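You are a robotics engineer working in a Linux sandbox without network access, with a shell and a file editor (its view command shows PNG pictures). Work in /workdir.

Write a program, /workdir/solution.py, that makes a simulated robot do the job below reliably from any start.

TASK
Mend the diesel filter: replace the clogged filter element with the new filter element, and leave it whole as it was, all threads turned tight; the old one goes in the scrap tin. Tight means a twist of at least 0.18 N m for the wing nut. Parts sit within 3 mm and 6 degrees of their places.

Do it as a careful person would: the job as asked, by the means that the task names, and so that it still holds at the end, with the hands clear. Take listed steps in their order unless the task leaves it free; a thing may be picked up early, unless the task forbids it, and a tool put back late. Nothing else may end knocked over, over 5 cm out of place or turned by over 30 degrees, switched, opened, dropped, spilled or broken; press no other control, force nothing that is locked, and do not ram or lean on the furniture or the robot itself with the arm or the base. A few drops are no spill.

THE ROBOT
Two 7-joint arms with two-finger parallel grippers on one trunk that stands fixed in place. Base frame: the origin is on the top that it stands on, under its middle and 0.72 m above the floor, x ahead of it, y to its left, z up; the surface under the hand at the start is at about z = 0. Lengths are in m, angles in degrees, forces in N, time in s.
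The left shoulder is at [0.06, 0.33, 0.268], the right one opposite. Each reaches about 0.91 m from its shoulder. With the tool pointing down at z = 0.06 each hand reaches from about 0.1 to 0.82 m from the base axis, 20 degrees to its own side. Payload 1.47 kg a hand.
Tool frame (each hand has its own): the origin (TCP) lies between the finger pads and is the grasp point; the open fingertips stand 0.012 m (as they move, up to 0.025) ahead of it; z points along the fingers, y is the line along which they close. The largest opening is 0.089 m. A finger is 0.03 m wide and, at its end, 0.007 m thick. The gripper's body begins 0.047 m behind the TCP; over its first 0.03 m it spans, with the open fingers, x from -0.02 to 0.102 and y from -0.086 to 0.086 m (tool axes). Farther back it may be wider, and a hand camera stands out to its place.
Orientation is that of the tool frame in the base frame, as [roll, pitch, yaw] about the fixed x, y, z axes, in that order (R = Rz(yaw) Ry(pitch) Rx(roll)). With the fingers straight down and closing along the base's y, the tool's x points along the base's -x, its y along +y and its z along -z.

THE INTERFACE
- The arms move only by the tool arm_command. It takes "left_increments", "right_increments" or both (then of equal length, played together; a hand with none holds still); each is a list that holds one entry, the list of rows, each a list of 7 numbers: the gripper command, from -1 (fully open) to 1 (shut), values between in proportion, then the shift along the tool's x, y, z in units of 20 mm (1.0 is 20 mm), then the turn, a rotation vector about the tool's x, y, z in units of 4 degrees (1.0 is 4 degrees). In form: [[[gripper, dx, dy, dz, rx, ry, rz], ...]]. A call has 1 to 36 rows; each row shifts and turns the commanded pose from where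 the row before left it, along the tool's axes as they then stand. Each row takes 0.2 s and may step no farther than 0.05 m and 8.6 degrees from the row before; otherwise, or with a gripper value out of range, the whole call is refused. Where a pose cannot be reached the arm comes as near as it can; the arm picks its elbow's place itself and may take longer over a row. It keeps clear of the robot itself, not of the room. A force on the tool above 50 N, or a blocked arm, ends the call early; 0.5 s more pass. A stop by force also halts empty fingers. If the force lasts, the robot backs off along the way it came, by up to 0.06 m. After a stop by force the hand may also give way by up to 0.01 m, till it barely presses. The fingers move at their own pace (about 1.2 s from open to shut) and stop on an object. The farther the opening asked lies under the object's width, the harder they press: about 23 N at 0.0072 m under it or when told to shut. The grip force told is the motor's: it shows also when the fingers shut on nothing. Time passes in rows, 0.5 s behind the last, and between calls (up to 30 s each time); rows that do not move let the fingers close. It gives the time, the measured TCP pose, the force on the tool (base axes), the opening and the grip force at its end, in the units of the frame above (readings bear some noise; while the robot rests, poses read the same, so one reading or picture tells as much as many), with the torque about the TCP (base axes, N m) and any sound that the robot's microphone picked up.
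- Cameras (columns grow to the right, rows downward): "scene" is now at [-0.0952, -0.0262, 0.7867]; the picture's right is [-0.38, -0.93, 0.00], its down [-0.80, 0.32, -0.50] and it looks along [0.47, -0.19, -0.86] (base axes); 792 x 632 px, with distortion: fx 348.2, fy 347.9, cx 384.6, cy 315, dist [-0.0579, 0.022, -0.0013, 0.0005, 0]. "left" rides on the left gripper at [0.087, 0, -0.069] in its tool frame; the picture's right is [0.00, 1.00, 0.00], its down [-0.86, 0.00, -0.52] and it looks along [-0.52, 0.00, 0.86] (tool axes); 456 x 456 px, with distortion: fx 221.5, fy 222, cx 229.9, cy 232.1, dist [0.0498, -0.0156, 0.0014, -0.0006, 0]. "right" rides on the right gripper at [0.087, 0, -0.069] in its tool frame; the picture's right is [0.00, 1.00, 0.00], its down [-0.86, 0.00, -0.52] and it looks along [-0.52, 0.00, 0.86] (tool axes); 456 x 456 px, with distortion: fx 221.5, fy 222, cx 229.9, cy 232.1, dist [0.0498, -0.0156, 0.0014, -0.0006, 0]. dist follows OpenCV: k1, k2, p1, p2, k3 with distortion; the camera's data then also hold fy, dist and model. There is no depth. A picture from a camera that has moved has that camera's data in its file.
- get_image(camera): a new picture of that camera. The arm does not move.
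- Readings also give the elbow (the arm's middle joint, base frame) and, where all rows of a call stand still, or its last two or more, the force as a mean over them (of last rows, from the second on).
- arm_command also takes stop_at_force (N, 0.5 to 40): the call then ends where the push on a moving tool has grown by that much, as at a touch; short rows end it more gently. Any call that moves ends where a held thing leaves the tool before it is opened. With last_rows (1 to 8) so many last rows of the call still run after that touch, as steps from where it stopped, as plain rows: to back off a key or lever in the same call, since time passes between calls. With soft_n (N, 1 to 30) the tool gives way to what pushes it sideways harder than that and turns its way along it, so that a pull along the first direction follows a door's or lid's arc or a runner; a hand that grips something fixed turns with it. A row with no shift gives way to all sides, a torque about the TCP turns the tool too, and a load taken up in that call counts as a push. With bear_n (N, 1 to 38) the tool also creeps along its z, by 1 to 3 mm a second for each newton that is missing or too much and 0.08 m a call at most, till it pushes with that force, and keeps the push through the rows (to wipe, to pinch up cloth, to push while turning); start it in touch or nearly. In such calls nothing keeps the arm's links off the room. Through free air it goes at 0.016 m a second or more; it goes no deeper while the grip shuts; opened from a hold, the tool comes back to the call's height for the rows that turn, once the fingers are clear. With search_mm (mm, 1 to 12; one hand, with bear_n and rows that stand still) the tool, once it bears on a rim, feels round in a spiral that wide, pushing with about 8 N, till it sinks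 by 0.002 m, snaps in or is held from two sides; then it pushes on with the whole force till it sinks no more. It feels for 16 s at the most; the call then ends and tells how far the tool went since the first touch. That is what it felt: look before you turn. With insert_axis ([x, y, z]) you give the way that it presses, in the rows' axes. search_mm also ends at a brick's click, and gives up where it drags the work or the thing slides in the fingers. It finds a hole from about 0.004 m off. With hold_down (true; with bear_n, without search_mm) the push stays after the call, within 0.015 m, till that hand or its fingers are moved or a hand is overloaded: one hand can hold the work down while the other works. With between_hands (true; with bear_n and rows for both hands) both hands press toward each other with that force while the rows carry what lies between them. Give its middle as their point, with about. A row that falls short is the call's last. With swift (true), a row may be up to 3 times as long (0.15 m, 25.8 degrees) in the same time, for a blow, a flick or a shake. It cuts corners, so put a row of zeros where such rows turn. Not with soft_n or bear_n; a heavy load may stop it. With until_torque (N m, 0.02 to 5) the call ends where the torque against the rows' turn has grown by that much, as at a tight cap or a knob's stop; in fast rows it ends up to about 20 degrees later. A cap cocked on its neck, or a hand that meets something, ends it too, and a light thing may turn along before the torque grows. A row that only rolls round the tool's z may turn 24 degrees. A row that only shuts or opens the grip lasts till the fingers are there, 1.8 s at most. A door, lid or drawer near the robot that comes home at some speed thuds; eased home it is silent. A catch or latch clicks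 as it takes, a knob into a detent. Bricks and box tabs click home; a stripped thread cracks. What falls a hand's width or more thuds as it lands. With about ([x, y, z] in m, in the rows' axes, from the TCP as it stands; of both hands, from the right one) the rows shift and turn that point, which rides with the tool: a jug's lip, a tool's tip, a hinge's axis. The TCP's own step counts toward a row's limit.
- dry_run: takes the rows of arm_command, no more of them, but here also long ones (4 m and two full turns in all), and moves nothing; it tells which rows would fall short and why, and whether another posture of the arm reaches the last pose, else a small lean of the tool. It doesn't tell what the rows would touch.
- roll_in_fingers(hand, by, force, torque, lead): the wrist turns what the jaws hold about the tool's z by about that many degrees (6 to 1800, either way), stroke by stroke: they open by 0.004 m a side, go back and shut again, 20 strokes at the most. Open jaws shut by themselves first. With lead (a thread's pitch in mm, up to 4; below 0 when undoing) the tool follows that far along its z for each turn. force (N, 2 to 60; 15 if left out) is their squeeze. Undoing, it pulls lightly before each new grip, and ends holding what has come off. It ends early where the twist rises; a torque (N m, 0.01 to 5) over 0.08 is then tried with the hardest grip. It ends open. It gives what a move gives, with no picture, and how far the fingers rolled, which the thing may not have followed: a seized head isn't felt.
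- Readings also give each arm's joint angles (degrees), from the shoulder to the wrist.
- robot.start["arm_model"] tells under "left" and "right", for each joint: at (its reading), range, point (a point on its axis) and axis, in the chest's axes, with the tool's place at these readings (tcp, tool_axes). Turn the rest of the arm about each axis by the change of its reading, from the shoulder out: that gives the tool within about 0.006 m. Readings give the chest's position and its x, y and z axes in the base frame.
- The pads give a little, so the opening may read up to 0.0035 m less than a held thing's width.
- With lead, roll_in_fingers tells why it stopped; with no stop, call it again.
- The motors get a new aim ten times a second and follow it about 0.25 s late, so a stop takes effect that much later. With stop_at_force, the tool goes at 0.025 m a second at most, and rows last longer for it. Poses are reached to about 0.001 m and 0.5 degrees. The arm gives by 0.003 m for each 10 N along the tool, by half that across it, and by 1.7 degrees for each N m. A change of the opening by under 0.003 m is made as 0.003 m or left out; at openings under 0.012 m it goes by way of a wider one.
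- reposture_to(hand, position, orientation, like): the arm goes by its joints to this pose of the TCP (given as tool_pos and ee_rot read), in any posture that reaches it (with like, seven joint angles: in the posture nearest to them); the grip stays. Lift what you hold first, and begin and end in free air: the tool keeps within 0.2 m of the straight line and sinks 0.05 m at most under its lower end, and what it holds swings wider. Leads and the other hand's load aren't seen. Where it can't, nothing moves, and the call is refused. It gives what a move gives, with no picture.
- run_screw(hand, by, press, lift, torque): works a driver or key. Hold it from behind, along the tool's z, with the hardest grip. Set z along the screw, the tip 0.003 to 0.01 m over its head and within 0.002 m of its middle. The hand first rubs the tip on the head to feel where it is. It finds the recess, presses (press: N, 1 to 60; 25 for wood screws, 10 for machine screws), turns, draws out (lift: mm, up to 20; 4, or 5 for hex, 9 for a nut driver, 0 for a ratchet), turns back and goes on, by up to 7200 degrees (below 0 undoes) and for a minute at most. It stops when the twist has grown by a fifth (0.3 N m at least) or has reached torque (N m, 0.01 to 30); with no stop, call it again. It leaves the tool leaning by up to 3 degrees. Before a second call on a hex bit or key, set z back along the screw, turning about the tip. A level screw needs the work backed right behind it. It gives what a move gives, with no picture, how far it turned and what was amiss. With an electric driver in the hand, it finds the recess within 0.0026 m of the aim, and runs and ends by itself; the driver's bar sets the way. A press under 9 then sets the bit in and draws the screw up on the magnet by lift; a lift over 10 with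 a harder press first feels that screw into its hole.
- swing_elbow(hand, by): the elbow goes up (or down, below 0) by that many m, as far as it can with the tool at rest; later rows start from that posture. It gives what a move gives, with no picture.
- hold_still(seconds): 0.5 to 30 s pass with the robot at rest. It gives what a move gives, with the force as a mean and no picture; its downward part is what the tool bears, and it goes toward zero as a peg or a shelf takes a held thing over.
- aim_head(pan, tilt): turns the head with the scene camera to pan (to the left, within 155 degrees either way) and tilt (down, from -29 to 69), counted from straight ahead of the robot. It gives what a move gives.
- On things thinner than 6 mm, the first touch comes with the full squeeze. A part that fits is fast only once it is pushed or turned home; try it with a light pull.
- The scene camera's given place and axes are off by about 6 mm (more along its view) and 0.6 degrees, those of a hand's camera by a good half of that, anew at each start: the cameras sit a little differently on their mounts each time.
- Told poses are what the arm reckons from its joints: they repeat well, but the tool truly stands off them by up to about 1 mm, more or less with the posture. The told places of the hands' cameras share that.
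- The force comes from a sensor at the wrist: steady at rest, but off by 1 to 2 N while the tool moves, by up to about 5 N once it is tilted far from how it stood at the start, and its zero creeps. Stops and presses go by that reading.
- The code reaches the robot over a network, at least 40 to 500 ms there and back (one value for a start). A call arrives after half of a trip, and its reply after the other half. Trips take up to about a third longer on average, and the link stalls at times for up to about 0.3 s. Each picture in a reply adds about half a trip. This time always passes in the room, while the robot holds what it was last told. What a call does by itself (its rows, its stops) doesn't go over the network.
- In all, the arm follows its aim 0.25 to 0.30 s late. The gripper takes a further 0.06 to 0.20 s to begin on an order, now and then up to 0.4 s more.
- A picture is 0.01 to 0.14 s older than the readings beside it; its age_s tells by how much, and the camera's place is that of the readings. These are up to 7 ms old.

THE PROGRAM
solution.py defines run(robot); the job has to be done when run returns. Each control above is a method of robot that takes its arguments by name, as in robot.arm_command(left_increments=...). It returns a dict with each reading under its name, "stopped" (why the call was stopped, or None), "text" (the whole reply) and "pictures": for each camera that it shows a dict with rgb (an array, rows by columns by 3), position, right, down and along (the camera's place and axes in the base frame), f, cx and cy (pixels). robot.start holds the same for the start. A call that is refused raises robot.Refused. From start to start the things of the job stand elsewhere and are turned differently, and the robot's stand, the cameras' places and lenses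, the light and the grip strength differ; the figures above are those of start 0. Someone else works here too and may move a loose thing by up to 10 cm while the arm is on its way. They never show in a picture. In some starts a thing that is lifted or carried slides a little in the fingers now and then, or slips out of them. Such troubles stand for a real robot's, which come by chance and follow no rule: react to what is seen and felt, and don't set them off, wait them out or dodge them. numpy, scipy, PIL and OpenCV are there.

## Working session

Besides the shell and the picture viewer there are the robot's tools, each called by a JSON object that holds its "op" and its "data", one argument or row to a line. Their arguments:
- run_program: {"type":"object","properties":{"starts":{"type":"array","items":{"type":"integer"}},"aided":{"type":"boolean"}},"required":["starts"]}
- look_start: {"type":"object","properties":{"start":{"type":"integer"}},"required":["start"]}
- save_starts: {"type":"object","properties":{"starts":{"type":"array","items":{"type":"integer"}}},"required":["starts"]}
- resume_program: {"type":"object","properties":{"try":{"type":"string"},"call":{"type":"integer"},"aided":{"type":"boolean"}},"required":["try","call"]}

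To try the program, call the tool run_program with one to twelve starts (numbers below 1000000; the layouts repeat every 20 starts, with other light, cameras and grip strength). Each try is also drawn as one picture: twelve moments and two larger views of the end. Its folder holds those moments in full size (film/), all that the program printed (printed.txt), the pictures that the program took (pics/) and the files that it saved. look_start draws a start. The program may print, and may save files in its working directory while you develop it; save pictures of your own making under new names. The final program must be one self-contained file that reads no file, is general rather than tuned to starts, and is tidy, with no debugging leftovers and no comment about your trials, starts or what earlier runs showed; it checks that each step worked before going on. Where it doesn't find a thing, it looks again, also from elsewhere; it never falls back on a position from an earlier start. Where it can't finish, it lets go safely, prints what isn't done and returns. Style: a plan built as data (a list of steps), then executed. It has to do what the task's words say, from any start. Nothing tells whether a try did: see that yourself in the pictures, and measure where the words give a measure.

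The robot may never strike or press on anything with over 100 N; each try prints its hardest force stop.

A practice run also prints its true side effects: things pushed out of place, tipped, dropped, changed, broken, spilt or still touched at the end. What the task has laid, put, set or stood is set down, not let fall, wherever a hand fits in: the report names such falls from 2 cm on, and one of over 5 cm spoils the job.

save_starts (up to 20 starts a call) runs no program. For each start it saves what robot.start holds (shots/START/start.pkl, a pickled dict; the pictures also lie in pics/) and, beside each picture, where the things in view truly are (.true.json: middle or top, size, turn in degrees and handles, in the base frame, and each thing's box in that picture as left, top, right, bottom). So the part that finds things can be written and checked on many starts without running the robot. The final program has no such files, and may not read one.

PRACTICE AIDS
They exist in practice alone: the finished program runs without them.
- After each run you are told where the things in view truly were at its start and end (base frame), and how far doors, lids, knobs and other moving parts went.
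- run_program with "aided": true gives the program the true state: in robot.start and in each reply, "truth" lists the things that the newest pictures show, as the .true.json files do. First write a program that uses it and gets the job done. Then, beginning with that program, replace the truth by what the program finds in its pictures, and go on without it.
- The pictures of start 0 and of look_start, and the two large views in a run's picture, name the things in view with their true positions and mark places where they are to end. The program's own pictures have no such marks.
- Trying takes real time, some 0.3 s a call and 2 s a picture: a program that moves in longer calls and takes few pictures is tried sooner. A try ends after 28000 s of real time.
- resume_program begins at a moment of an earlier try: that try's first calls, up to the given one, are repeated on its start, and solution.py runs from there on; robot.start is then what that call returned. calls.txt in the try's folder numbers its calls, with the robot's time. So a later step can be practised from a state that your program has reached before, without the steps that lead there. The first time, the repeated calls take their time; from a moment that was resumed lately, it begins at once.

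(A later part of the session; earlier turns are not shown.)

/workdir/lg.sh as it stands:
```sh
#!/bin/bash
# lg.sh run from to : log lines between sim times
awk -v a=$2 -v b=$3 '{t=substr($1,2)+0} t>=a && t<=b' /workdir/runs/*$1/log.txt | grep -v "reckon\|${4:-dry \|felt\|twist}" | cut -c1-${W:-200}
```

```bash
cd /workdir && W=190 ./lg.sh 028_start194 368 700 "dry \|twist\|REPOS\|->\|^ *-*[0-9]"; echo;  W=190 ./lg.sh 028_start194 850 1130 "dry \|twist\|REPOS\|->\|^ *-*[0-9]"
```

```text
[369]  set_down plate (258.7 4.8 44.0) y-45 l0 w36
[370] DROP plate 1 6
[372]   #200 heard: thud [0.2885, 0.0335, 0.1967] [0.1, 0.3, 0.0] w 0.0501
[376] Trouble: the pressure plate has slipped out of the hand
[386]   regrouped; truth {'plate': ([0.245, 0.001, 0.022], 180)}
[397]   inspect p31 False (289.3 34.0 196.9) plate e=0.24 c=0.55 x=743 at (257.7 2.6 32.7) tilt 67 | true d=(12.7 1.6 10.7) tilt 180
[419]   places plate ['(242.0 2.0)', '(350.3 92.1)', '(250.0 -304.0)', '(434.0 -302.0)'] [0.245, 0.001, 0.022]
[434]   inspect p38 True (242.0 2.0 14.3) plate e=0.85 c=0.49 x=798 at (245.6 2.2 22.6) tilt 177 | true d=(0.6 1.2 0.6) tilt 180
[434]  grasp plate (235.8 1.3 44.4) y5 l-40 w54
[448]   sighted p39 False plate e=0.58 c=-0.79 x=386 at (247.5 2.5 22.5) tilt 177 | true d=(2.5 1.5 0.5) tilt 180
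[448] Trouble: the pressure plate is not where it was
[459]   regrouped; truth {'plate': ([0.245, 0.001, 0.022], 180)}
[470]   inspect p42 True (245.6 2.2 22.6) plate e=0.86 c=0.39 x=803 at (245.6 2.3 22.7) tilt 178 | true d=(0.6 1.3 0.7) tilt 180
[470]  grasp plate (235.7 1.2 44.3) y7 l-40 w54
[485]   sighted p43 False plate e=0.65 c=-0.78 x=385 at (246.4 2.2 22.3) tilt 178 | true d=(1.4 1.2 0.3) tilt 180
[485] Trouble: the pressure plate is not where it was
[494]   regrouped; truth {'plate': ([0.245, 0.001, 0.022], 180)}
[505]   inspect p46 True (245.6 2.3 22.4) plate e=0.85 c=0.59 x=804 at (245.5 2.1 23.0) tilt 177 | true d=(0.5 1.1 1.0) tilt 180
[505]  grasp plate (235.6 0.8 44.4) y8 l-40 w54
[520]   sighted p47 False plate e=0.64 c=-0.80 x=385 at (246.8 2.3 22.4) tilt 177 | true d=(1.8 1.3 0.4) tilt 180
[520] Trouble: the pressure plate is not where it was
[531]   regrouped; truth {'plate': ([0.245, 0.001, 0.022], 180)}
[542]   inspect p50 True (245.5 2.1 22.5) plate e=0.84 c=0.57 x=803 at (245.5 2.2 22.6) tilt 177 | true d=(0.5 1.2 0.6) tilt 180
[542]  grasp plate (235.7 0.8 44.2) y8 l-40 w54
[554]   sighted p51 False plate e=0.67 c=-0.76 x=386 at (246.9 2.2 22.3) tilt 177 | true d=(1.9 1.2 0.3) tilt 180
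[554] Trouble: the pressure plate is not where it was
[564]   regrouped; truth {'plate': ([0.245, 0.001, 0.022], 180)}
[575]   inspect p54 True (245.5 2.2 22.3) plate e=0.86 c=0.55 x=809 at (245.8 2.4 22.1) tilt 177 | true d=(0.8 1.4 0.1) tilt 180
[575]  grasp plate (235.9 3.3 43.9) y-6 l-40 w54
[587]   sighted p55 True plate e=0.56 c=-0.56 x=384 at (247.9 2.2 22.0) tilt 177 | true d=(2.9 1.2 0.0) tilt 180
[591]     felt 0.0 (0.5 -0.1 -0.6) [0.09 0.09 0.07] [ 0.4  0.8 -0.9]
[591]   sighted p56 True plate e=0.50 c=0.42 x=376 at (257.5 1.8 22.1) tilt 177 | true d=(12.5 0.8 0.1) tilt 180
[591] Trouble: the fingers did not get round the pressure plate
[602]   regrouped; truth {'plate': ([0.245, 0.001, 0.022], 180)}
[614]   inspect p59 True (257.5 1.8 22.1) plate e=0.87 c=0.56 x=846 at (245.5 2.0 22.7) tilt 177 | true d=(0.5 1.0 0.7) tilt 180
[614]  grasp plate (235.9 -0.9 44.3) y17 l-40 w54
[624]   sighted p60 True plate e=0.61 c=-0.65 x=387 at (246.8 2.3 22.3) tilt 177 | true d=(1.8 1.3 0.3) tilt 180
[629]     felt 0.0 (-0.6 0.0 0.2) [ 0.11 -0.05  0.11] [-0.1  0.6 -0.9]
[629]   sighted p61 True plate e=0.60 c=0.30 x=378 at (253.4 6.0 22.4) tilt 177 | true d=(8.4 5.0 0.4) tilt 180
[629] Trouble: the fingers did not get round the pressure plate
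[639]   regrouped; truth {'plate': ([0.245, 0.001, 0.022], 180)}
[650]   inspect p64 True (253.4 6.0 22.4) plate e=0.82 c=0.67 x=835 at (245.5 1.9 22.5) tilt 177 | true d=(0.5 0.9 0.5) tilt 180
[650]  grasp plate (249.1 -6.2 43.0) y-65 l40 w54
[664]   sighted p65 True plate e=0.84 c=0.53 x=547 at (245.5 2.0 22.6) tilt 177 | true d=(0.5 1.0 0.6) tilt 180
[668]     felt -0.0 (0.3 0.2 0.2) [0.16 0.19 0.13] [-0.2  0.7 -0.8]
[668]   sighted p66 True plate e=0.78 c=0.87 x=614 at (245.5 2.3 22.7) tilt 177 | true d=(0.5 1.3 0.7) tilt 180
[671]   grasped plate (247.3 -6.6 43.0) y-77 l40 w0 w 0.0436
[672]  set_down plate (241.3 4.8 48.4) y0 l-40 w54
[683]   #407 stopped in row 11 (right hand): TOUCH [0.2419, 0.0038, 0.0468] [0.4, 0.9, -0.6] w 0.0436
[683]     felt 10.4 (0.6 -0.9 0.0) [0.16 0.08 0.02] [ 0.4  0.9 -0.6]

[851]   sighted p83 True body e=0.67 c=-0.18 x=1448 at (350.2 92.5 84.0) tilt 0 | true d=(0.2 1.5 0.0) tilt 0
[851]   sighted p83 True old e=0.63 c=0.60 x=435 at (349.9 92.4 70.0) tilt 0 | true d=(-0.1 1.4 0.0) tilt 0
[858]     felt -0.0 (0.2 -0.5 -0.5) [-0.4  -0.    0.03] [ 0.2  0.6 -0.8]
[860]   grasped old (350.2 92.4 110.0) y0 l0 w0 w 0.052
[868]   #517 heard: thud | stopped in row 5 (right hand): the held thing left the tool [0.3194, -0.0158, 0.2435] [0.0, 0.7, -0.2] w 0.022
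[868] Trouble: the part has slipped out of the hand
[881]   regrouped; truth {'old': ([0.077, 0.043, 0.026], 90)}
[895]   inspect p86 True (298.6 -90.8 32.6) tin e=0.68 c=0.27 x=3136 at (300.1 -101.3 32.9) tilt 3 | true d=(0.1 0.7 -0.1) tilt 0
[911]   inspect p89 False (319.4 -15.8 243.4) old e=0.29 c=-0.85 x=979 at (322.7 -9.7 36.9) tilt 79 | true d=(245.7 -52.7 10.9) tilt 90
[941]   places old ['(94.0 48.0)', '(350.2 92.4)', '(302.0 -44.0)', '(300.0 -148.0)', '(384.0 -148.0)', '(514.0 -134.0)'] [0.077, 0.043, 0.026]
[951]   inspect p96 True (94.0 48.0 39.5) old e=0.49 c=0.83 x=1136 at (76.1 42.9 24.6) tilt 90 | true d=(-0.9 -0.1 -1.4) tilt 90
[951]  grasp old (100.4 44.6 52.0) y-176 l0 w82
[963]   sighted p97 True old e=0.61 c=0.47 x=515 at (74.7 43.7 24.7) tilt 90 | true d=(-2.3 0.7 -1.3) tilt 90
[967]     felt -0.0 (-0.2 0.0 0.4) [ 0.11 -0.09 -0.05] [ 0.4  1.  -0.5]
[967]   sighted p98 True old e=0.53 c=0.41 x=561 at (73.7 43.4 24.7) tilt 90 | true d=(-3.3 0.4 -1.3) tilt 90
[970]   grasped old (99.0 45.6 52.0) y-175 l0 w0 w 0.0699
[978] FAULT tin
[978]   sighted p99 False tin e=0.17 c=-0.89 x=1081 at (348.4 -58.6 32.7) tilt 0 | true d=(48.4 43.4 -0.3) tilt 0
[978] Trouble: the scrap tin is not where it was
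[994]   inspect p102 False (350.6 -61.3 32.7) tin e=0.30 c=-0.06 x=2688 at (314.1 -97.4 44.6) tilt 18 | true d=(14.1 4.6 11.6) tilt 0
[1016]   places tin ['(300.2 -97.9)', '(305.2 -102.9)', '(350.2 77.1)'] [0.3, -0.102, 0.033]
[1025]   inspect p109 True (300.2 -97.9 32.5) tin e=0.71 c=0.31 x=2834 at (300.0 -101.3 32.6) tilt 3 | true d=(-0.0 0.7 -0.4) tilt 0
[1025]  set_down old (262.1 22.8 68.3) y-90 l0 w82
[1037]   #621 stopped in row 9 (right hand): TOUCH [0.2622, 0.0227, 0.0707] [0.4, 1.0, -0.5] w 0.0699
[1037]     felt 14.4 (0.1 -0.2 0.0) [-0.06 -0.15 -0.25] [ 0.4  1.  -0.5]
[1053]   inspect p112 True (262.1 -1.5 40.9) old e=0.55 c=0.63 x=1239 at (262.5 1.9 41.0) tilt 90 | true d=(0.5 0.9 0.0) tilt 90
[1053]   regrouped; truth {}
[1070]   inspect p115 True (300.0 -101.3 32.6) tin e=0.75 c=0.15 x=3080 at (300.2 -101.4 33.2) tilt 0 | true d=(0.2 0.6 0.2) tilt 0
[1070]  grasp old (262.5 1.9 51.1) y-90 l0 w82
[1081]   sighted p116 True old e=0.52 c=0.86 x=538 at (261.8 1.6 40.9) tilt 90 | true d=(-0.2 0.6 -0.1) tilt 90
[1086]     felt 0.0 (0.0 0.4 -0.5) [-0.1   0.1  -0.09] [ 0.   0.5 -0.1]
[1086]   sighted p117 True old e=0.44 c=0.80 x=600 at (262.0 1.2 41.0) tilt 90 | true d=(0.0 0.2 0.0) tilt 90
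[1089]   grasped old (261.9 1.6 51.1) y-90 l0 w0 w 0.0699
[1099]   sighted p118 True tin e=0.62 c=0.03 x=866 at (301.1 -101.6 32.5) tilt 0 | true d=(1.1 0.4 -0.5) tilt 0
[1099]  set_down old (301.1 -101.7 54.2) y-176 l0 w82
[1105]   #669 stopped in row 3 (right hand): TOUCH [0.3016, -0.1012, 0.0709] [0.3, 1.2, -0.2] w 0.0699
[1105]     felt 28.7 (0.4 0.3 0.0) [ 0.15 -0.05 -0.15] [ 0.3  1.2 -0.2]
[1106]   #670 stopped in row 2 (right hand): TOUCH [0.3017, -0.1011, 0.0709] [0.1, 1.0, 0.0] w 0.0699
[1106]     felt 28.7 (0.5 0.4 0.0) [ 0.15 -0.05 -0.15] [0.1 1.  0. ]
[1106] Trouble: something is in the way of the clogged filter element
[1116]  set_down old (262.1 -1.5 51.2) y-225 l0 w82
[1124]   #679 stopped in row 4 (right hand): TOUCH [0.262, -0.0011, 0.0669] [0.1, 1.2, -0.3] w 0.0699
[1124]     felt 27.7 (0.3 0.3 0.0) [ 0.11 -0.01  0.12] [ 0.1  1.2 -0.3]
[1125]   #680 stopped in row 2 (right hand): TOUCH [0.262, -0.0011, 0.0669] [0.0, 1.0, -0.2] w 0.0699
[1125]     felt 27.7 (0.3 0.3 0.0) [ 0.11 -0.01  0.12] [ 0.   1.  -0.2]
[1125] Trouble: something is in the way of the clogged filter element
```

```bash
cd /workdir && W=190 ./lg.sh 028_start195 440 500 "dry \|twist\|REPOS\|->\|^ *-*[0-9]"; W=190 ./lg.sh 028_start195 785 900 "dry \|twist\|REPOS\|->\|^ *-*[0-9]"; echo;  W=170 ./lg.sh 028_start188 214 640 "dry \|twist\|REPOS\|->\|^ *-*[0-9]\|sighted\|felt -*0.0\|TOUCH"
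```

```text
[443]     felt -0.0 (0.2 -0.5 -0.4) [-0.   -0.2  -0.19] [-0.2  0.4 -0.3]
[445]   grasped old (299.5 91.9 110.0) y-0 l0 w0 w 0.052
[452] DROP old 7 9
[455]   #262 heard: thud [0.1765, -0.092, 0.2421] [-0.1, 0.3, -0.3] w 0.0821
[459] Trouble: the clogged filter element has slipped out of the hand
[470]   regrouped; truth {'old': ([0.203, -0.069, 0.062], 40)}
[482]   inspect p44 True (177.6 -91.9 32.6) tin e=0.59 c=0.22 x=3108 at (177.5 -92.0 32.6) tilt 1 | true d=(-0.5 0.0 -0.4) tilt 0
[497]   inspect p47 True (176.6 -91.7 242.4) old e=0.55 c=0.86 x=1417 at (202.9 -68.9 62.2) tilt 41 | true d=(-0.1 0.1 0.2) tilt 40
[497] STEP fit_new call 295 cpu 80
[497]  grasp new (387.8 -129.7 90.0) y0 l0 w68
[795]   inspect p71 True (202.9 -68.9 62.2) old e=0.60 c=0.80 x=1622 at (198.2 -68.2 61.8) tilt 38 | true d=(-0.8 -0.2 -0.2) tilt 39
[808] The filter is mended.

[214] DROP nut 5 17
[216]   #117 heard: thud [0.3968, 0.1014, 0.2059] [-0.1, -0.2, -0.5] w 0.0339
[220] Trouble: the wing nut has slipped out of the hand
[228]   regrouped; truth {'nut': ([0.442, 0.102, 0.023], 99)}
[239]   inspect p20 False (396.7 101.4 205.7) nut e=0.00 c=0.00 x=0 at (374.1 119.6 9.1) tilt 153 | true d=(-67.9 17.6 -13.9) tilt 99
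[263]   places nut ['(444.0 102.0)', '(348.7 91.0)', '(322.0 -50.0)', '(670.0 -40.0)', '(18.0 22.0)', '(534.0 180.0)'] [0.442, 0.102, 0.023]
[279]   inspect p27 True (444.0 102.0 18.6) nut e=0.59 c=-0.24 x=685 at (440.8 102.9 23.6) tilt 98 | true d=(-1.2 0.9 0.6) tilt 99
[279]  grasp nut (447.3 105.6 43.8) y-157 l0 w38
[301]   grasped nut (447.8 105.0 43.8) y-157 l0 w0 w 0.0203
[303]  set_down nut (456.0 116.6 43.9) y-135 l0 w38
[310]     felt 12.2 (-0.2 0.1 0.0) [-0.1  -0.01  0.  ] [ 0.3 -0.3  0. ]
[313]  grasp nut (453.7 117.9 43.8) y-153 l0 w38
[327]   grasped nut (452.2 116.9 43.8) y-164 l0 w0 w 0.0208
[328]  set_down nut (456.0 116.6 43.9) y-135 l0 w38
[336]     felt 12.4 (0.3 -0.1 0.0) [-0.1  -0.08  0.26] [ 0.5 -0.1  0.3]
[338]  grasp nut (453.2 117.3 43.9) y-156 l0 w38
[352]   grasped nut (453.0 117.1 43.9) y-158 l0 w0 w 0.0195
[354]  set_down nut (456.0 116.6 43.9) y-135 l0 w38
[361]     felt 12.3 (0.2 0.2 0.0) [ 0.01 -0.08 -0.06] [0.3 0.  0.7]
[364]  grasp nut (453.9 117.4 43.9) y-154 l0 w38
[378]   grasped nut (452.1 117.0 43.9) y-164 l0 w0 w 0.0208
[379]  set_down nut (456.0 116.6 43.9) y-135 l0 w38
[387]     felt 12.6 (-0.1 0.4 0.0) [0.12 0.01 0.  ] [ 0.3 -0.2  0.4]
[389]  grasp nut (453.0 117.8 43.8) y-156 l0 w38
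[404]   grasped nut (453.1 118.0 43.8) y-157 l0 w0 w 0.0211
[405]  set_down nut (456.0 116.6 43.9) y-135 l0 w38
[413]     felt 12.7 (0.5 -0.2 0.0) [-0.1   0.08  0.08] [ 0.5 -0.6  0.3]
[415]  grasp nut (455.3 117.9 43.9) y-152 l0 w38
[431]   grasped nut (455.4 118.0 43.9) y-153 l0 w0 w 0.0211
[432]  set_down nut (456.0 116.6 43.9) y-135 l0 w38
[440]     felt 13.1 (-0.2 0.4 0.0) [-0.   -0.11 -0.16] [0.2 0.  0.5]
[442]  grasp nut (455.0 117.8 43.9) y-154 l0 w38
[457]   grasped nut (455.2 118.1 43.9) y-155 l0 w0 w 0.0211
[458]  set_down nut (456.0 116.6 43.9) y-135 l0 w38
[466]     felt 12.0 (0.2 -0.1 0.0) [-0.03 -0.09 -0.24] [0.3 0.1 0.3]
[468]  grasp nut (454.9 118.1 43.8) y-152 l0 w38
[483]   grasped nut (455.1 118.1 43.8) y-153 l0 w0 w 0.02
[484]  set_down nut (456.0 116.6 43.9) y-135 l0 w38
[492]     felt 12.4 (0.7 0.2 0.0) [-0.05  0.04 -0.24] [ 0.5 -0.1  0. ]
[494] Trouble: the wing nut will not stand
[502]   regrouped; truth {}
[502]  grasp nut (453.8 117.8 43.9) y-153 l0 w38
[514]   grasped nut (452.7 117.2 43.9) y-164 l0 w0 w 0.02
[516]   #323 stopped in row 3 (right hand): the held thing left the tool [0.4531, 0.1179, 0.0603] [-0.1, -1.3, 1.9] w 0.0
[516] Trouble: the part has slipped out of the hand
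[527]   regrouped; truth {'nut': ([0.451, 0.122, 0.023], 99)}
[537]   inspect p56 True (453.1 117.9 60.4) nut e=0.69 c=-0.08 x=751 at (449.9 123.7 24.0) tilt 96 | true d=(-1.1 1.7 1.0) tilt 99
[537]  grasp nut (451.0 130.5 42.8) y-110 l-20 w58
[559]   grasped nut (451.1 131.1 42.8) y-111 l-20 w0 w 0.0368
[560]  set_down nut (237.6 89.5 43.2) y-135 l50 w58
[574]     felt 16.9 (1.2 0.5 0.0) [ 0.    0.02 -0.  ] [-0.9  1.6 -2.6]
[575]     felt 16.9 (1.2 0.4 0.0) [ 0.    0.02 -0.  ] [-1.   1.2 -2.3]
[594]   inspect p61 True (249.4 99.5 30.3) nut e=0.65 c=-0.33 x=731 at (258.6 91.6 27.5) tilt 1 | true d=(-1.4 -0.4 0.5) tilt 0
[594] STEP clear_washer call 379 cpu 119
[594]  grasp washer (348.7 91.0 165.7) y0 l0 w46
[612]   grasped washer (348.5 91.3 165.7) y0 l0 w0 w 0.0301
[614]  set_down washer (446.4 130.5 40.7) y-135 l0 w46
[623]     felt 12.4 (0.6 -0.1 0.0) [ 0.11 -0.08 -0.15] [ 0.4 -0.1  0.2]
[625] STEP clear_cover call 396 cpu 121
[625]  grasp cover (348.5 91.3 154.5) y0 l0 w40
[639]   grasped cover (348.6 91.2 154.5) y-0 l0 w0 w 0.024
```

```bash
cd /workdir && wc -l src/*.py && cat src/10_geometry.py && cat src/20_vision.py
```

```text
  232 src/10_geometry.py
  411 src/20_vision.py
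  183 src/30_motion.py
  323 src/40_bench.py
  647 src/50_job.py
 1796 total
from contextlib import suppress
from dataclasses import dataclass, replace
from functools import cached_property, lru_cache
from itertools import chain, filterfalse, islice, product
from typing import NamedTuple

import cv2
import numpy as np
from scipy.spatial.transform import Rotation

MM = 0.001
UP = np.array([0.0, 0.0, 1.0])


# ---------------------------------------------------------------- geometry

def turn(axes, degrees):
    return Rotation.from_euler(axes, degrees, degrees=True).as_matrix()


def at(point, z):
    """The point moved to the height z."""
    return np.array([point[0], point[1], z], float)


def length(vectors):
    return np.sqrt(np.einsum('...i,...i', vectors, vectors))


def unit(vectors):
    return vectors / np.maximum(length(vectors), 1e-12)[..., None]


def heading(vector):
    return float(np.degrees(np.arctan2(vector[1], vector[0])))


def wrapped(degrees, period=360):
    return (degrees + period / 2) % period - period / 2


def lattice(*axes):
    return np.stack(np.meshgrid(*axes, indexing='ij'), -1).reshape(-1, len(axes))


def patch(middle, half, spacing):
    """A square grid of spots (x, y) round the middle."""
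    return middle[:2] + lattice(*[np.arange(-half, half + 1e-6, spacing)] * 2)


class Pose:
    """A frame: its origin and its axes (as columns) in the frame above it."""

    def __init__(self, origin=(0, 0, 0), axes=np.eye(3)):
        self.origin, self.axes = np.array(origin, float), np.array(axes, float)

    def outward(self, points):
        return points @ self.axes.T + self.origin

    def inward(self, points):
        return (points - self.origin) @ self.axes

    def __matmul__(self, other):
        return Pose(self.outward(other.origin), self.axes @ other.axes)

    def inverse(self):
        return Pose(-self.origin @ self.axes, self.axes.T)

    def nudged(self, step):
        """Shifted by step[:3] and turned about its origin by the rotation vector step[3:]."""
        return Pose(self.origin + step[:3], Rotation.from_rotvec(step[3:]).as_matrix() @ self.axes)

    @property
    def tilt(self):
        return float(np.degrees(np.arccos(np.clip(self.axes[2, 2], -1, 1))))


# ---------------------------------------------------------------- shapes

class Piece:
    """A solid made from an outline (mm, counter-clockwise, across and up).

    The outline is swept round the z axis, or round a rectangular core of the given half
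    sides. With a thickness it is a flat blade in the xz plane instead, mirrored in x.
    So many last corners of the outline as `dark` tells lie too deep inside to be seen.
    """
    CELL = 0.25 * MM
    RIM = 0.02

    def __init__(self, outline, core=(0, 0), thickness=0, dark=0, place=Pose()):
        self.outline, self.core = np.array(outline, float) * MM, np.array(core, float) * MM
        self.thickness, self.lit, self.place = thickness * MM, self.outline[:len(outline) - dark], place
        self.corner = np.array([-self.RIM, self.outline[:, 1].min() - self.RIM])
        cells = np.ceil((self.outline.max(0) + self.RIM - self.corner) / self.CELL).astype(int)
        solid = np.zeros(cells[::-1], np.uint8)
        for side in (1, -1):
            cv2.fillPoly(solid, [np.rint((self.outline * [side, 1] - self.corner) / self.CELL).astype(np.int32)], 1)
        outside, inside = (cv2.distanceTransform(m, cv2.DIST_L2, 5) for m in (1 - solid, solid))
        self.chart = (outside - np.maximum(inside - 1, 0)).T * self.CELL

    def distance(self, points):
        """Signed distance from the surface."""
        p = self.place.inward(points)
        x, y = np.abs(p[..., 0]), np.abs(p[..., 1])
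        across = x if self.thickness else np.hypot(np.maximum(x - self.core[0], 0), np.maximum(y - self.core[1], 0))
        i, j = (across - self.corner[0]) / self.CELL, (p[..., 2] - self.corner[1]) / self.CELL
        ic, jc = np.minimum(i, self.chart.shape[0] - 1), np.clip(j, 0, self.chart.shape[1] - 1)
        distance = self.chart[(ic + 0.5).astype(int), (jc + 0.5).astype(int)] + np.hypot(i - ic, j - jc) * self.CELL
        return np.maximum(distance, y - self.thickness / 2) if self.thickness else distance

    def sides(self):
        return zip(self.outline, np.roll(self.outline, -1, 0))

    def ring(self, radius, z, spacing):
        count = 4 * int(np.clip(np.ceil(1.6 * radius / spacing), 1 if self.core.any() else 3, 16))
        angles = (np.arange(count) + 0.5) * 2 * np.pi / count
        rays = np.c_[np.cos(angles), np.sin(angles)]
        corners = np.c_[radius / np.cos(np.pi / count) * rays + np.sign(rays) * self.core, np.full(count, z)]
        return list(zip(corners, np.roll(corners, -1, 0)))

    def creases(self, spacing):
        """The sharp edges, as pairs of end points."""
        if self.thickness:
            half = self.thickness / 2
            return [(np.array([m * a[0], y0, a[1]]), np.array([m * c[0], y1, c[1]])) for a, b in self.sides()
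                    for m in (1, -1) for y0, c, y1 in ((half, b, half), (-half, b, -half), (half, a, -half))]
        return [line for radius, z in self.lit if radius > 0 for line in self.ring(radius, z, spacing)]

    def contours(self, eye):
        """The lines along which the swept faces turn away from the eye, as pairs of end points."""
        if self.thickness or self.core.any():
            return []
        eye, lines = self.place.inward(eye), []
        for (r0, z0), (r1, z1) in self.sides():
            if z1 - z0 > 2.5 * MM:
                cosine = (r0 + (r1 - r0) * (eye[2] - z0) / (z1 - z0)) / max(np.hypot(eye[0], eye[1]), 1e-9)
                for angle in np.arctan2(eye[1], eye[0]) + np.arccos(cosine) * np.array([1, -1]) if abs(cosine) < 1 else ():
                    ray = np.array([np.cos(angle), np.sin(angle), 0])
                    lines.append((r0 * ray + z0 * UP, r1 * ray + z1 * UP))
        return lines

    def strokes(self, lines, spacing):
        """Cuts lines into short strokes: their middles and their spans."""
        middles, spans = [np.zeros((0, 3))], [np.zeros((0, 3))]
        for a, b in lines:
            count = max(1, round(length(b - a) / spacing))
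            middles.append(a + np.outer((np.arange(count) + 0.5) / count, b - a))
            spans.append(np.tile((b - a) / count, (count, 1)))
        return self.place.outward(np.vstack(middles)), np.vstack(spans) @ self.place.axes.T

    def faces(self, spacing):
        """Points spread over the surface, with their outward normals."""
        if self.thickness:
            middle = self.outline.mean(0)
            spots = np.vstack([[middle], middle + 0.6 * (self.outline - middle)])
            found = [(m * x, s * self.thickness / 2, z, 0, s, 0) for x, z in spots for m in (1, -1) for s in (1, -1)]
        else:
            found = []
            for a, b in self.sides():
                count, (dr, dz) = round(length(b - a) / spacing + 0.2), unit(b - a)
                for radius, z in a + np.outer((np.arange(count) + 0.5) / max(count, 1), b - a):
                    if radius > 0:
                        middles = self.strokes(self.ring(radius, z, spacing), spacing)
                        points, spans = self.place.inward(middles[0]), unit(middles[1] @ self.place.axes)
                        found += list(np.c_[points, dz * spans[:, 1], -dz * spans[:, 0], np.full(len(points), -dr)])
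        found = np.array(found).reshape(-1, 6)
        return self.place.outward(found[:, :3]), found[:, 3:] @ self.place.axes.T


class Shape:
    """A rigid thing made of pieces; its origin is the middle of its foot."""

    def __init__(self, *pieces, spacing):
        self.pieces, self.spacing = pieces, spacing * MM
        self.creases = self._join(p.strokes(p.creases(self.spacing), self.spacing) for p in pieces)
        self.skin, self.normals = self._join(p.faces(2 * self.spacing) for p in pieces)
        self.hull = np.vstack([self.creases[0], self.skin])
        self.middle = UP * (self.hull[:, 2].max() + self.hull[:, 2].min()) / 2
        self.height = self.hull[:, 2].max()
        self.radius = length(self.hull[:, :2]).max()
        self.reach = length(self.hull - self.middle).max()

    @staticmethod
    def _join(pairs):
        return tuple(np.vstack(column) for column in zip(*pairs))

    def distance(self, points):
        return np.min([piece.distance(points) for piece in self.pieces], axis=0)

    def edges(self, eye):
        """The strokes that may show as edges from the eye: their middles and their spans."""
        return self._join([self.creases] + [p.strokes(p.contours(eye), self.spacing) for p in self.pieces])

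    def hides(self, points, eye, steps=24):
        """Whether the shape stands between each of the points and the eye."""
        rays = unit(eye - points)
        nearest = np.sum((self.middle - points) * rays, -1)
        chord = np.sqrt(np.maximum(self.reach ** 2 - length(self.middle - points) ** 2 + nearest ** 2, 0))
        first, last = np.maximum(nearest - chord, 0.8 * MM), nearest + chord
        crossing, hidden = np.flatnonzero(last > first), np.zeros(len(points), bool)
        way = first[crossing, None] + (last - first)[crossing, None] * np.linspace(0, 1, steps) ** 1.6
        marched = points[crossing, None] + way[..., None] * rays[crossing, None]
        hidden[crossing] = (self.distance(marched) < -0.3 * MM).any(-1)
        return hidden


def tube(inner, outer, height):
    return [(inner, 0), (outer, 0), (outer, height), (inner, height)]


def nipple(side):
    outline = [(0, 35), (9, 35), (9, 50), (4.5, 50), (4.5, 68), (0, 68)]
    return Piece(outline, place=Pose(28.5 * MM * UP, turn('y', 90 * side)))


def bolt_hole(x, y):
    return Piece([(0, 11), (4.5, 12), (0, 12)], place=Pose((x * MM, y * MM, 0)))


NUT = Shape(Piece([(5.1, 0), (10.4, 0), (8.6, 12), (5.1, 12)]),
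            Piece([(9.6, 2.6), (20, 6.3), (24.5, 16.6), (21, 23.5), (13.6, 23.1), (8.4, 12)], thickness=4), spacing=2)
WASHER = Shape(Piece(tube(6, 14.9, 5)), spacing=2)
COVER = Shape(Piece([(32.5, 6), (37, 6), (37, 0), (40, 0), (40, 8.7), (36.1, 9), (35.8, 47.6), (32.3, 54), (12, 54),
                     (12, 69), (6, 69), (6, 50), (32.5, 50)], dark=2), spacing=4)
PLATE = Shape(Piece([(5.7, 0), (21.8, 0), (22, 2.8), (10, 3), (9.8, 14), (5.7, 14)]), spacing=2.5)
ELEMENT = Shape(Piece([(9.4, 0), (25.9, 0), (25.9, 2.4), (25.9, 67.6), (25.9, 70), (9.4, 70)]), spacing=4)
BODY = Shape(Piece(tube(0, 1, 12), core=(69, 44)),
             Piece([(0, 12), (35.7, 12), (35.7, 62), (31.4, 62), (31.4, 20), (0, 20)]),
             Piece([(0, 20), (5, 20), (5, 136), (3.3, 138), (0, 138)]),
             nipple(1), nipple(-1), *(bolt_hole(x, y) for x in (57, -57) for y in (32, -32)), spacing=4)
TIN = Shape(Piece([(0, 0), (9, 0), (10.5, 35), (7.5, 34.5), (6.4, 3), (0, 3)], core=(44.4, 39.4)), spacing=6)
BOARD = Shape(Piece(tube(0, 1, 15), core=(162.5, 133.5)), spacing=12)


# ---------------------------------------------------------------- vision

# Each material's colour (a, b of CIELAB) at these lightnesses.
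LIGHTNESS = (5, 15, 30, 45, 60, 75, 88, 97)
MATERIALS = {
    'steel': [(0, 0), (1, 2), (2, 3), (2, 3), (1, 1), (1, 1), (1, 0), (0, 0)],
    'copper': [(15, 9), (21, 20), (27, 30), (31, 36), (28, 41), (17, 40), (5, 31), (-2, 13)],
    'brass': [(4, 6), (8, 19), (8, 31), (7, 38), (5, 44), (0, 47), (-3, 40), (-7, 24)],
    'paint': [(17, 7), (30, 20), (39, 28), (44, 28), (37, 22), (24, 14), (12, 8), (6, 5)],
    'paper': [(6, 7), (11, 20), (14, 34), (18, 44), (17, 53), (12, 58), (4, 55), (-4, 40)],
    'soot': [(1, 2), (2, 7), (3, 9), (4, 11), (3, 10), (2, 9), (2, 7), (0, 4)],
    'wood': [(3, 6), (7, 14), (8, 18), (9, 22), (9, 25), (8, 25), (6, 20), (2, 10)],
    'stone': [(1, 2), (2, 5), (2, 6), (3, 7), (3, 8), (3, 8), (2, 5), (1, 2)],
}
WOOD_RGB = np.array([160, 127, 93])

# A finger's thickness (second column) by the distance behind its tip.
FINGER = np.array([(0, 7), (18, 7), (19, 13), (41, 13), (43, 18), (49, 20), (62, 32), (68, 48)]) * MM


def fingertip(opening):
    """How far the fingertips stand ahead of the grasp point."""
    return float(np.interp(opening, [0.03, 0.04, 0.05, 0.06, 0.075, 0.089], [0.025, 0.024, 0.0228, 0.021, 0.017, 0.012]))


@dataclass
class Thing:
    shape: Shape
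    pose: Pose

    @property
    def middle(self):
        return self.pose.outward(self.shape.middle)

    @cached_property
    def points(self):
        return self.pose.outward(self.shape.hull)

    def distance(self, points):
        return self.shape.distance(self.pose.inward(points))

    def carried(self, motion):
        return Thing(self.shape, motion @ self.pose)

    def nudged(self, step):
        """Shifted by step[:3] and turned about its middle by step[3:]."""
        pivot = Pose(self.shape.middle)
        return Thing(self.shape, (self.pose @ pivot).nudged(np.asarray(step, float)) @ pivot.inverse())


def centred(shape, middle, axes):
    return Thing(shape, Pose(middle - axes @ shape.middle, axes))


def upright(shape, spot, z, yaw=0.0):
    return Thing(shape, Pose(at(spot, z), turn('z', yaw)))


class Mount:
    """What is known of a hand's camera beyond what its pictures tell."""

    def __init__(self):
        self.offset = Pose()        # its true frame in its told frame
        self.bias = np.zeros(3)     # how far its told places stand off the told places of the tool
        self.seat = None            # its told frame in the tool's frame
        self.gain = np.ones(3)      # takes out its colour cast


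class View:
    """A picture from a hand's camera, with the pose and the opening of that hand."""

    def __init__(self, picture, mount, tool, opening):
        left, _, right = np.linalg.svd(np.array([picture[k] for k in ('right', 'down', 'along')], float).T)
        self.told, self.told_tool = Pose(picture['position'], left @ right), tool
        self.mount, self.opening, self.rgb = mount, opening, np.asarray(picture['rgb'])
        self.lens = np.array([[picture['f'], 0, picture['cx']], [0, picture['fy'], picture['cy']], [0, 0, 1]], float)
        self.distortion = np.array(picture['dist'], float)
        self.size = np.array(self.rgb.shape[1::-1])
        self.tints = {}

    def refresh(self):
        """Forgets what was worked out with an earlier state of the mount."""
        self.tints = {}
        for name in ('lab', 'hand', 'grain'):
            vars(self).pop(name, None)

    @property
    def camera(self):
        return Pose(-self.mount.bias) @ self.told @ self.mount.offset

    @property
    def tool(self):
        """The tool's pose; the camera's told place is steadier than the tool's own reading."""
        return Pose(-self.mount.bias) @ self.told @ self.mount.seat.inverse() if self.mount.seat else self.told_tool

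    def project(self, points):
        local, (k1, k2, p1, p2, k3) = self.camera.inward(points), self.distortion
        flat = local[..., :2] / np.maximum(local[..., 2:], 1e-3)
< truncated lines 340-395 >
....shape.pieces:
                points = thing.points[np.abs(piece.distance(thing.shape.hull)) < MM]
                cv2.fillConvexPoly(mask, cv2.convexHull(np.rint(self.project(points)).astype(np.int32)), 0)
        return cv2.erode(mask, np.ones((5, 5), np.uint8))

    def sample(self, image, pixels):
        column, row = np.moveaxis(np.clip(np.rint(pixels).astype(int), 0, self.size - 1), -1, 0)
        return image[row, column]

    def shows(self, points, things=(), steps=24):
        """Whether each point is in the picture, and not behind the hand or one of the things."""
        cover = self.sample(self.hand, self.project(points))
        between = np.abs(self.tool.inward(points)[:, 1]) < self.opening / 2 - 1.5 * MM
        seen, eye = (cover == 0) | (cover == 1) & between, self.camera.origin
        for thing in things:
            seen[seen] = ~thing.shape.hides(thing.pose.inward(points[seen]), thing.pose.inward(eye), steps)
        return seen

    def trace(self, thing, others=(), steps=48):
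        """The thing's edges that should show: their middles and spans in its own frame."""
        middles, spans = thing.shape.edges(thing.pose.inward(self.camera.origin))
        seen = self.shows(thing.pose.outward(middles), (thing, *others), steps)
        return middles[seen], spans[seen]

    def draw(self, pose, middles, spans):
        """Strokes as the picture should show them: their pixels, unit normals and lengths."""
        first, last = self.project(pose.outward(np.array([middles - spans / 2, middles + spans / 2])))
        along = last - first
        return (first + last) / 2, unit(along)[:, ::-1] * [1, -1], np.minimum(length(along), 6)

    def probe(self, pixels, normals, spread):
        """Looks across each stroke for an edge: how far off it lies, and how plain it is (0 to 1)."""
        if not len(pixels):
            return np.zeros(0), np.zeros(0)
        across = np.arange(-np.ceil(2.5 * spread) - 1, np.ceil(2.5 * spread) + 1.25, 0.5)
        line = pixels[:, None] + across[:, None] * normals[:, None]
        along = (normals[:, ::-1] * [1, -1])[:, None]
        left, middle, right = (cv2.remap(self.lab, (line + side * along).astype(np.float32), None, cv2.INTER_CUBIC)
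                               for side in (-1, 0, 1))
        colours = (left + middle + right) / 3
        slope = length(colours[:, 2:] - colours[:, :-2])
        drift = length(right - left)[:, 2:-2] / 2
        before, peak, after = slope[:, :-2], slope[:, 1:-1], slope[:, 2:]
        plain = peak ** 2 / (peak ** 2 + 2.0 ** 2 + 3 * drift ** 2) * ((peak >= before) & (peak > after))
        offsets = across[2:-2] + 0.25 * (after - before) / np.maximum(2 * peak - before - after, 1e-6) * (plain > 0)
        best = np.argmax(plain * peak ** 0.3 * np.exp(-0.5 * (offsets / spread) ** 2), axis=1)[:, None]
        return np.take_along_axis(offsets, best, 1)[:, 0], np.take_along_axis(plain, best, 1)[:, 0]

    def pull(self, points, normals):
        """How many pixels each point moves along its normal for each metre that it moves in the base frame."""
        camera = self.camera
        local = camera.inward(points)
        inward = -np.sum(normals * local[:, :2], -1) / local[:, 2]
        return (np.c_[normals, inward] * self.lens[0, 0] / local[:, 2:]) @ camera.axes.T

    def sweep(self, image, anchors, offsets, weights):
        """For each anchor pixel, the weighted sum of the image at the offsets from it."""
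        anchors, offsets = (np.rint(p).astype(int) @ [1, self.size[0]] for p in (anchors, offsets))
        return (np.take(image, anchors[:, None] + offsets, mode='clip') @ weights.astype(image.dtype)).real

    def match(self, anchors, offsets, normals, lengths):
        """How well the picture's edges agree with strokes that are laid at the offsets from each anchor."""
        return self.sweep(self.grain, anchors, offsets, lengths * (normals[:, 0] - 1j * normals[:, 1]) ** 2)

    def slip(self, drawings, radius):
        """The shift of the drawn strokes, within the radius, that fits the picture best."""
        pixels, normals, lengths = (np.concatenate(column) for column in zip(*drawings))
        shifts = lattice(*[np.arange(-radius, radius + 1)] * 2)
        return shifts[np.argmax(self.match(shifts, pixels, normals, lengths) - 0.002 * lengths.sum() * length(shifts))]


def adjust(things, slacks, views, others=(), mount=None, spreads=(2.5, 2, 1.5, 1.2, 1, 0.8), slip=0):
    """Moves the things onto the edges in the views, and with them the camera's mount, if it is given.

    A slack holds the doubt in a thing's pose: m along and radians about the base axes.
    With slip, the drawing may at first be off by that many pixels in each view.
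    """
    things = list(things)
    firmness = 1 / np.square(np.concatenate([*slacks, [0.005] * 3 + [0.01] * 3]))
    total = np.zeros(len(firmness))
    for number, spread in enumerate(spreads):
        if number % 3 == 0:
            traces = [[view.trace(t, [o for o in (*things, *others) if o is not t]) for t in things] for view in views]
        normal, drive = np.diag(firmness), -firmness * total
        for view, strokes in zip(views, traces):
            camera = view.camera
            drawings = [view.draw(thing.pose, *own) for thing, own in zip(things, strokes)]
            shift = view.slip(drawings, slip) if slip and number < 2 else np.zeros(2)
            for index, (pixels, normals, lengths) in enumerate(drawings):
                offsets, plain = view.probe(pixels + shift, normals, spread)
                weights = lengths / 6 * plain / (spread ** 2 + 2 * offsets ** 2)
                points = things[index].pose.outward(strokes[index][0])
                pulls, rows = view.pull(points, normals), np.zeros((len(points), len(total)))
                rows[:, 6 * index:6 * index + 6] = np.c_[pulls, np.cross(points - things[index].middle, pulls)]
                if mount:
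                    rows[:, -6:] = -np.c_[pulls @ camera.axes, np.cross(points - camera.origin, pulls) @ camera.axes]
                normal += rows.T @ (rows * weights[:, None])
                drive += rows.T @ ((offsets + normals @ shift) * weights)
        step = np.linalg.solve(normal, drive)
        total += step
        things = [thing.nudged(own) for thing, own in zip(things, step.reshape(-1, 6))]
        if mount:
            mount.offset = mount.offset @ Pose().nudged(step[-6:])
    return things


@dataclass
class Sighting:
    """A thing as it was fitted to some views, and how well they bear it out."""
    thing: Thing
    edges: float     # the share of its edges that show where they should
    colour: float    # the mean tint of its faces
    extent: float    # the length of those edges, in pixels
    oddness: float = 0.0    # what speaks against its lying so, from 0 to 1

    @property
    def trust(self):
        return self.edges + 0.1 * max(self.colour, 0) if self.colour > -0.75 else 0.0

    @property
    def luck(self):
        """The share of edges that a search may come upon by chance; it is larger for a small thing."""
        return 4 / np.sqrt(self.extent)

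    @property
    def score(self):
        return (self.edges + 0.25 * self.colour - 0.3 - 0.5 * self.oddness) * np.sqrt(self.extent)


def judge(thing, materials, views, others=()):
    found, extent, tints = 0.0, 1e-6, [0.0]
    skin, normals = thing.pose.outward(thing.shape.skin), thing.shape.normals @ thing.pose.axes.T
    for view in views:
        pixels, across, lengths = view.draw(thing.pose, *view.trace(thing, others))
        offsets, plain = view.probe(pixels, across, 1.0)
        found, extent = found + np.sum(lengths * plain * np.exp(-0.5 * (offsets / 0.9) ** 2)), extent + lengths.sum()
        facing = skin[np.sum(normals * unit(view.camera.origin - skin), -1) > 0.3]
        tints += list(view.sample(view.tint(materials), view.project(facing[view.shows(facing, (thing, *others))])))
    return Sighting(thing, found / extent, float(np.mean(tints)), extent)


def scan(shape, materials, views, spots, attitudes, floors, keep=6):
    """Tries the shape at all spots, in all attitudes, resting on each floor; gives the best few that differ."""
    feet = np.vstack([np.c_[spots, np.full(len(spots), z)] for z in floors])
    sides = np.array([0.27, 0.27, 0.14]) * (min(view.camera.origin[2] for view in views) - max(floors))
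    span = np.ptp(feet, axis=0) + 1e-6
    tiles = np.floor((feet - feet.min(0)) * np.ceil(span / sides) / span) @ [1, 100, 10000]    # one drawing serves each
    found = []
    for axes in attitudes:
        rest = -np.min((shape.hull - shape.middle) @ axes[2])
        for tile in np.unique(tiles):
            middles = feet[tiles == tile] + rest * UP
            thing = centred(shape, middles.mean(0), axes)
            skin, normals = thing.pose.outward(shape.skin), shape.normals @ axes.T
            total, extent = np.zeros(len(middles)), 1e-6
            for view in views:
                anchors, anchor = view.project(middles), view.project(thing.middle)
                if np.any(np.abs(anchor / view.size - [0.5, 0.4]) > 0.5):
                    continue
                eye = thing.pose.inward(view.camera.origin)
                strokes = np.array(shape.edges(eye))
                strokes = strokes[:, ::1 + strokes.shape[1] // 250]
                pixels, across, lengths = view.draw(thing.pose, *strokes[:, ~shape.hides(strokes[0], eye, 10)])
                facing = skin[np.sum(normals * unit(view.camera.origin - skin), -1) > 0.3]
                facing = view.project(facing[::1 + len(facing) // 30]) - anchor
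                total += view.match(anchors, pixels - anchor, across, lengths)
                total += view.sweep(view.tint(materials), anchors, facing, np.full(len(facing), 0.25 * lengths.sum() / max(len(facing), 1)))
                extent += lengths.sum()
            best = np.argmax(total)
            found.append((total[best] / np.sqrt(extent) - 0.1 * np.sqrt(extent), centred(shape, middles[best], axes)))
    chosen = []
    for _, thing in sorted(found, key=lambda entry: -entry[0]):
        if len(chosen) < keep and all(apart(thing, other) > 0.3 * shape.reach for other in chosen):
            chosen.append(thing)
    return chosen


def settle(starts, materials, views, others, slack=(0.01,) * 3 + (0.4,) * 3, rounds=2, oddness=None):
    """Fits each of the starting things to the views; then shakes the best fit, to get it out of a false rest.

    Oddness, if given, tells how much speaks against a pose.
    """
    def fit(start):
        thing, = adjust([start], [slack], views, others, spreads=(4, 3.5, 3, 2.5, 2, 1.5, 1.2, 1, 0.8))
        return replace(judge(thing, materials, views, others), oddness=oddness(thing, others) if oddness else 0)

    best = max(map(fit, starts), key=lambda sighting: sighting.score)
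    shakes = np.diag(np.minimum(slack, [0.004] * 3 + [0.2] * 3))
    for _ in range(rounds):
        tried = [fit(best.thing.nudged(step)) for step in (*shakes, *-shakes) if length(step * [1, 1, 1, .02, .02, .02]) > 2 * MM]
        before, best = best, max([best, *tried], key=lambda sighting: sighting.score)
        if best.score < before.score + 0.5:
            break
    return best


def apart(thing, other):
    """How far the first thing's surface strays from that of the second."""
    return float(np.max(np.abs(other.distance(thing.points[::3]))))


def leads(shape, materials, views, known, around, earlier=None):
    """Places worth a closer look, best first: they show the materials and differ from the earlier views, if any.

    They lie level with the point `around`, and those near it count more. `known` are the things whose
    places are known; `earlier` holds views from the same poses and what was known then.
    """
    cell, height = 2 * MM, around[2]
    xs, ys = np.arange(0, 0.8, cell), np.arange(-0.55, 0.55, cell)
    points = np.c_[lattice(xs, ys), np.full(len(xs) * len(ys), height)].reshape(len(xs), len(ys), 3)
    total, count = np.zeros(points.shape[:2], np.float32), np.zeros(points.shape[:2], np.float32)
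    for number, view in enumerate(views):
        pixels = view.project(points).astype(np.float32)
        clear = cv2.remap(view.clear(known), pixels, None, cv2.INTER_NEAREST)
        evidence = cv2.remap(view.tint(materials), pixels, None, cv2.INTER_LINEAR)
        if earlier:
            past, past_pixels = earlier[0][number], earlier[0][number].project(points).astype(np.float32)
            both = clear * cv2.remap(past.clear(earlier[1]), past_pixels, None, cv2.INTER_NEAREST)
            now, then = cv2.remap(view.lab, pixels, None, cv2.INTER_LINEAR), cv2.remap(past.lab, past_pixels, None, cv2.INTER_LINEAR)
            change = now - then
            drift = cv2.medianBlur(np.clip(change * both[..., None] * 2 + 128, 0, 255).astype(np.uint8), 61) / 2 - 64
            changed = np.clip((length((change - drift) * [0.6, 1, 1]) - 4) / 7, 0, 1)
            evidence = np.where(both, changed * (0.6 + 0.5 * evidence), 0.3 * evidence)
        total += clear * np.maximum(evidence, 0)
        count += clear
    size = 0.4 * shape.reach / cell
    heat = cv2.GaussianBlur(total, (0, 0), size) / (cv2.GaussianBlur(count, (0, 0), size) + 0.5)
    heat = (heat / (1 + (length(points - around) / 0.4) ** 4)).astype(np.float32)
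    peaks = (heat == cv2.dilate(heat, np.ones((25, 25), np.uint8))) & (heat > 0.04)
    return points[peaks][np.argsort(-heat[peaks])], np.sort(heat[peaks])[::-1]


def calibrate(mount, views, things, slacks):
    """Finds how the camera sits on its hand, from views of upright things all round; gives their poses too."""
    rows = np.vstack([np.c_[view.told_tool.axes, np.eye(3)[:, :2]] for view in views])
    gaps = np.concatenate([view.told.origin - view.told_tool.origin for view in views])
    fitted = np.linalg.lstsq(rows, gaps, rcond=None)[0]
    turns = Rotation.from_matrix([view.told_tool.axes.T @ view.told.axes for view in views])
    mount.seat, mount.bias = Pose(fitted[:3], turns.mean().as_matrix()), at(fitted[3:], 0)
    things = adjust(things, slacks, views, mount=mount, spreads=(2.5, 2.5, 2), slip=14)
    return adjust(things, slacks, views, mount=mount, spreads=(2, 1.5, 1.2, 1, 0.8, 0.8))


def board_spots(board, margin, spacing):
    """A grid of points on top of the board that keeps the margin from its edges."""
    halves = BOARD.hull.max(0)[:2] - margin
    axes = [np.linspace(-half, half, round(2 * half / spacing) + 1) for half in halves]
    return board.pose.outward(lattice(*axes, [BOARD.height]))


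def balance(mount, views, board, things):
    """Finds the camera's colour cast from the bare wood of the board."""
    points = board_spots(board, margin=0.015, spacing=0.02)
    colours = np.vstack([view.sample(view.rgb, view.project(points[view.shows(points, things)])) for view in views])
    gain = WOOD_RGB / np.median(colours, axis=0)
    mount.gain = gain / gain[1]
```

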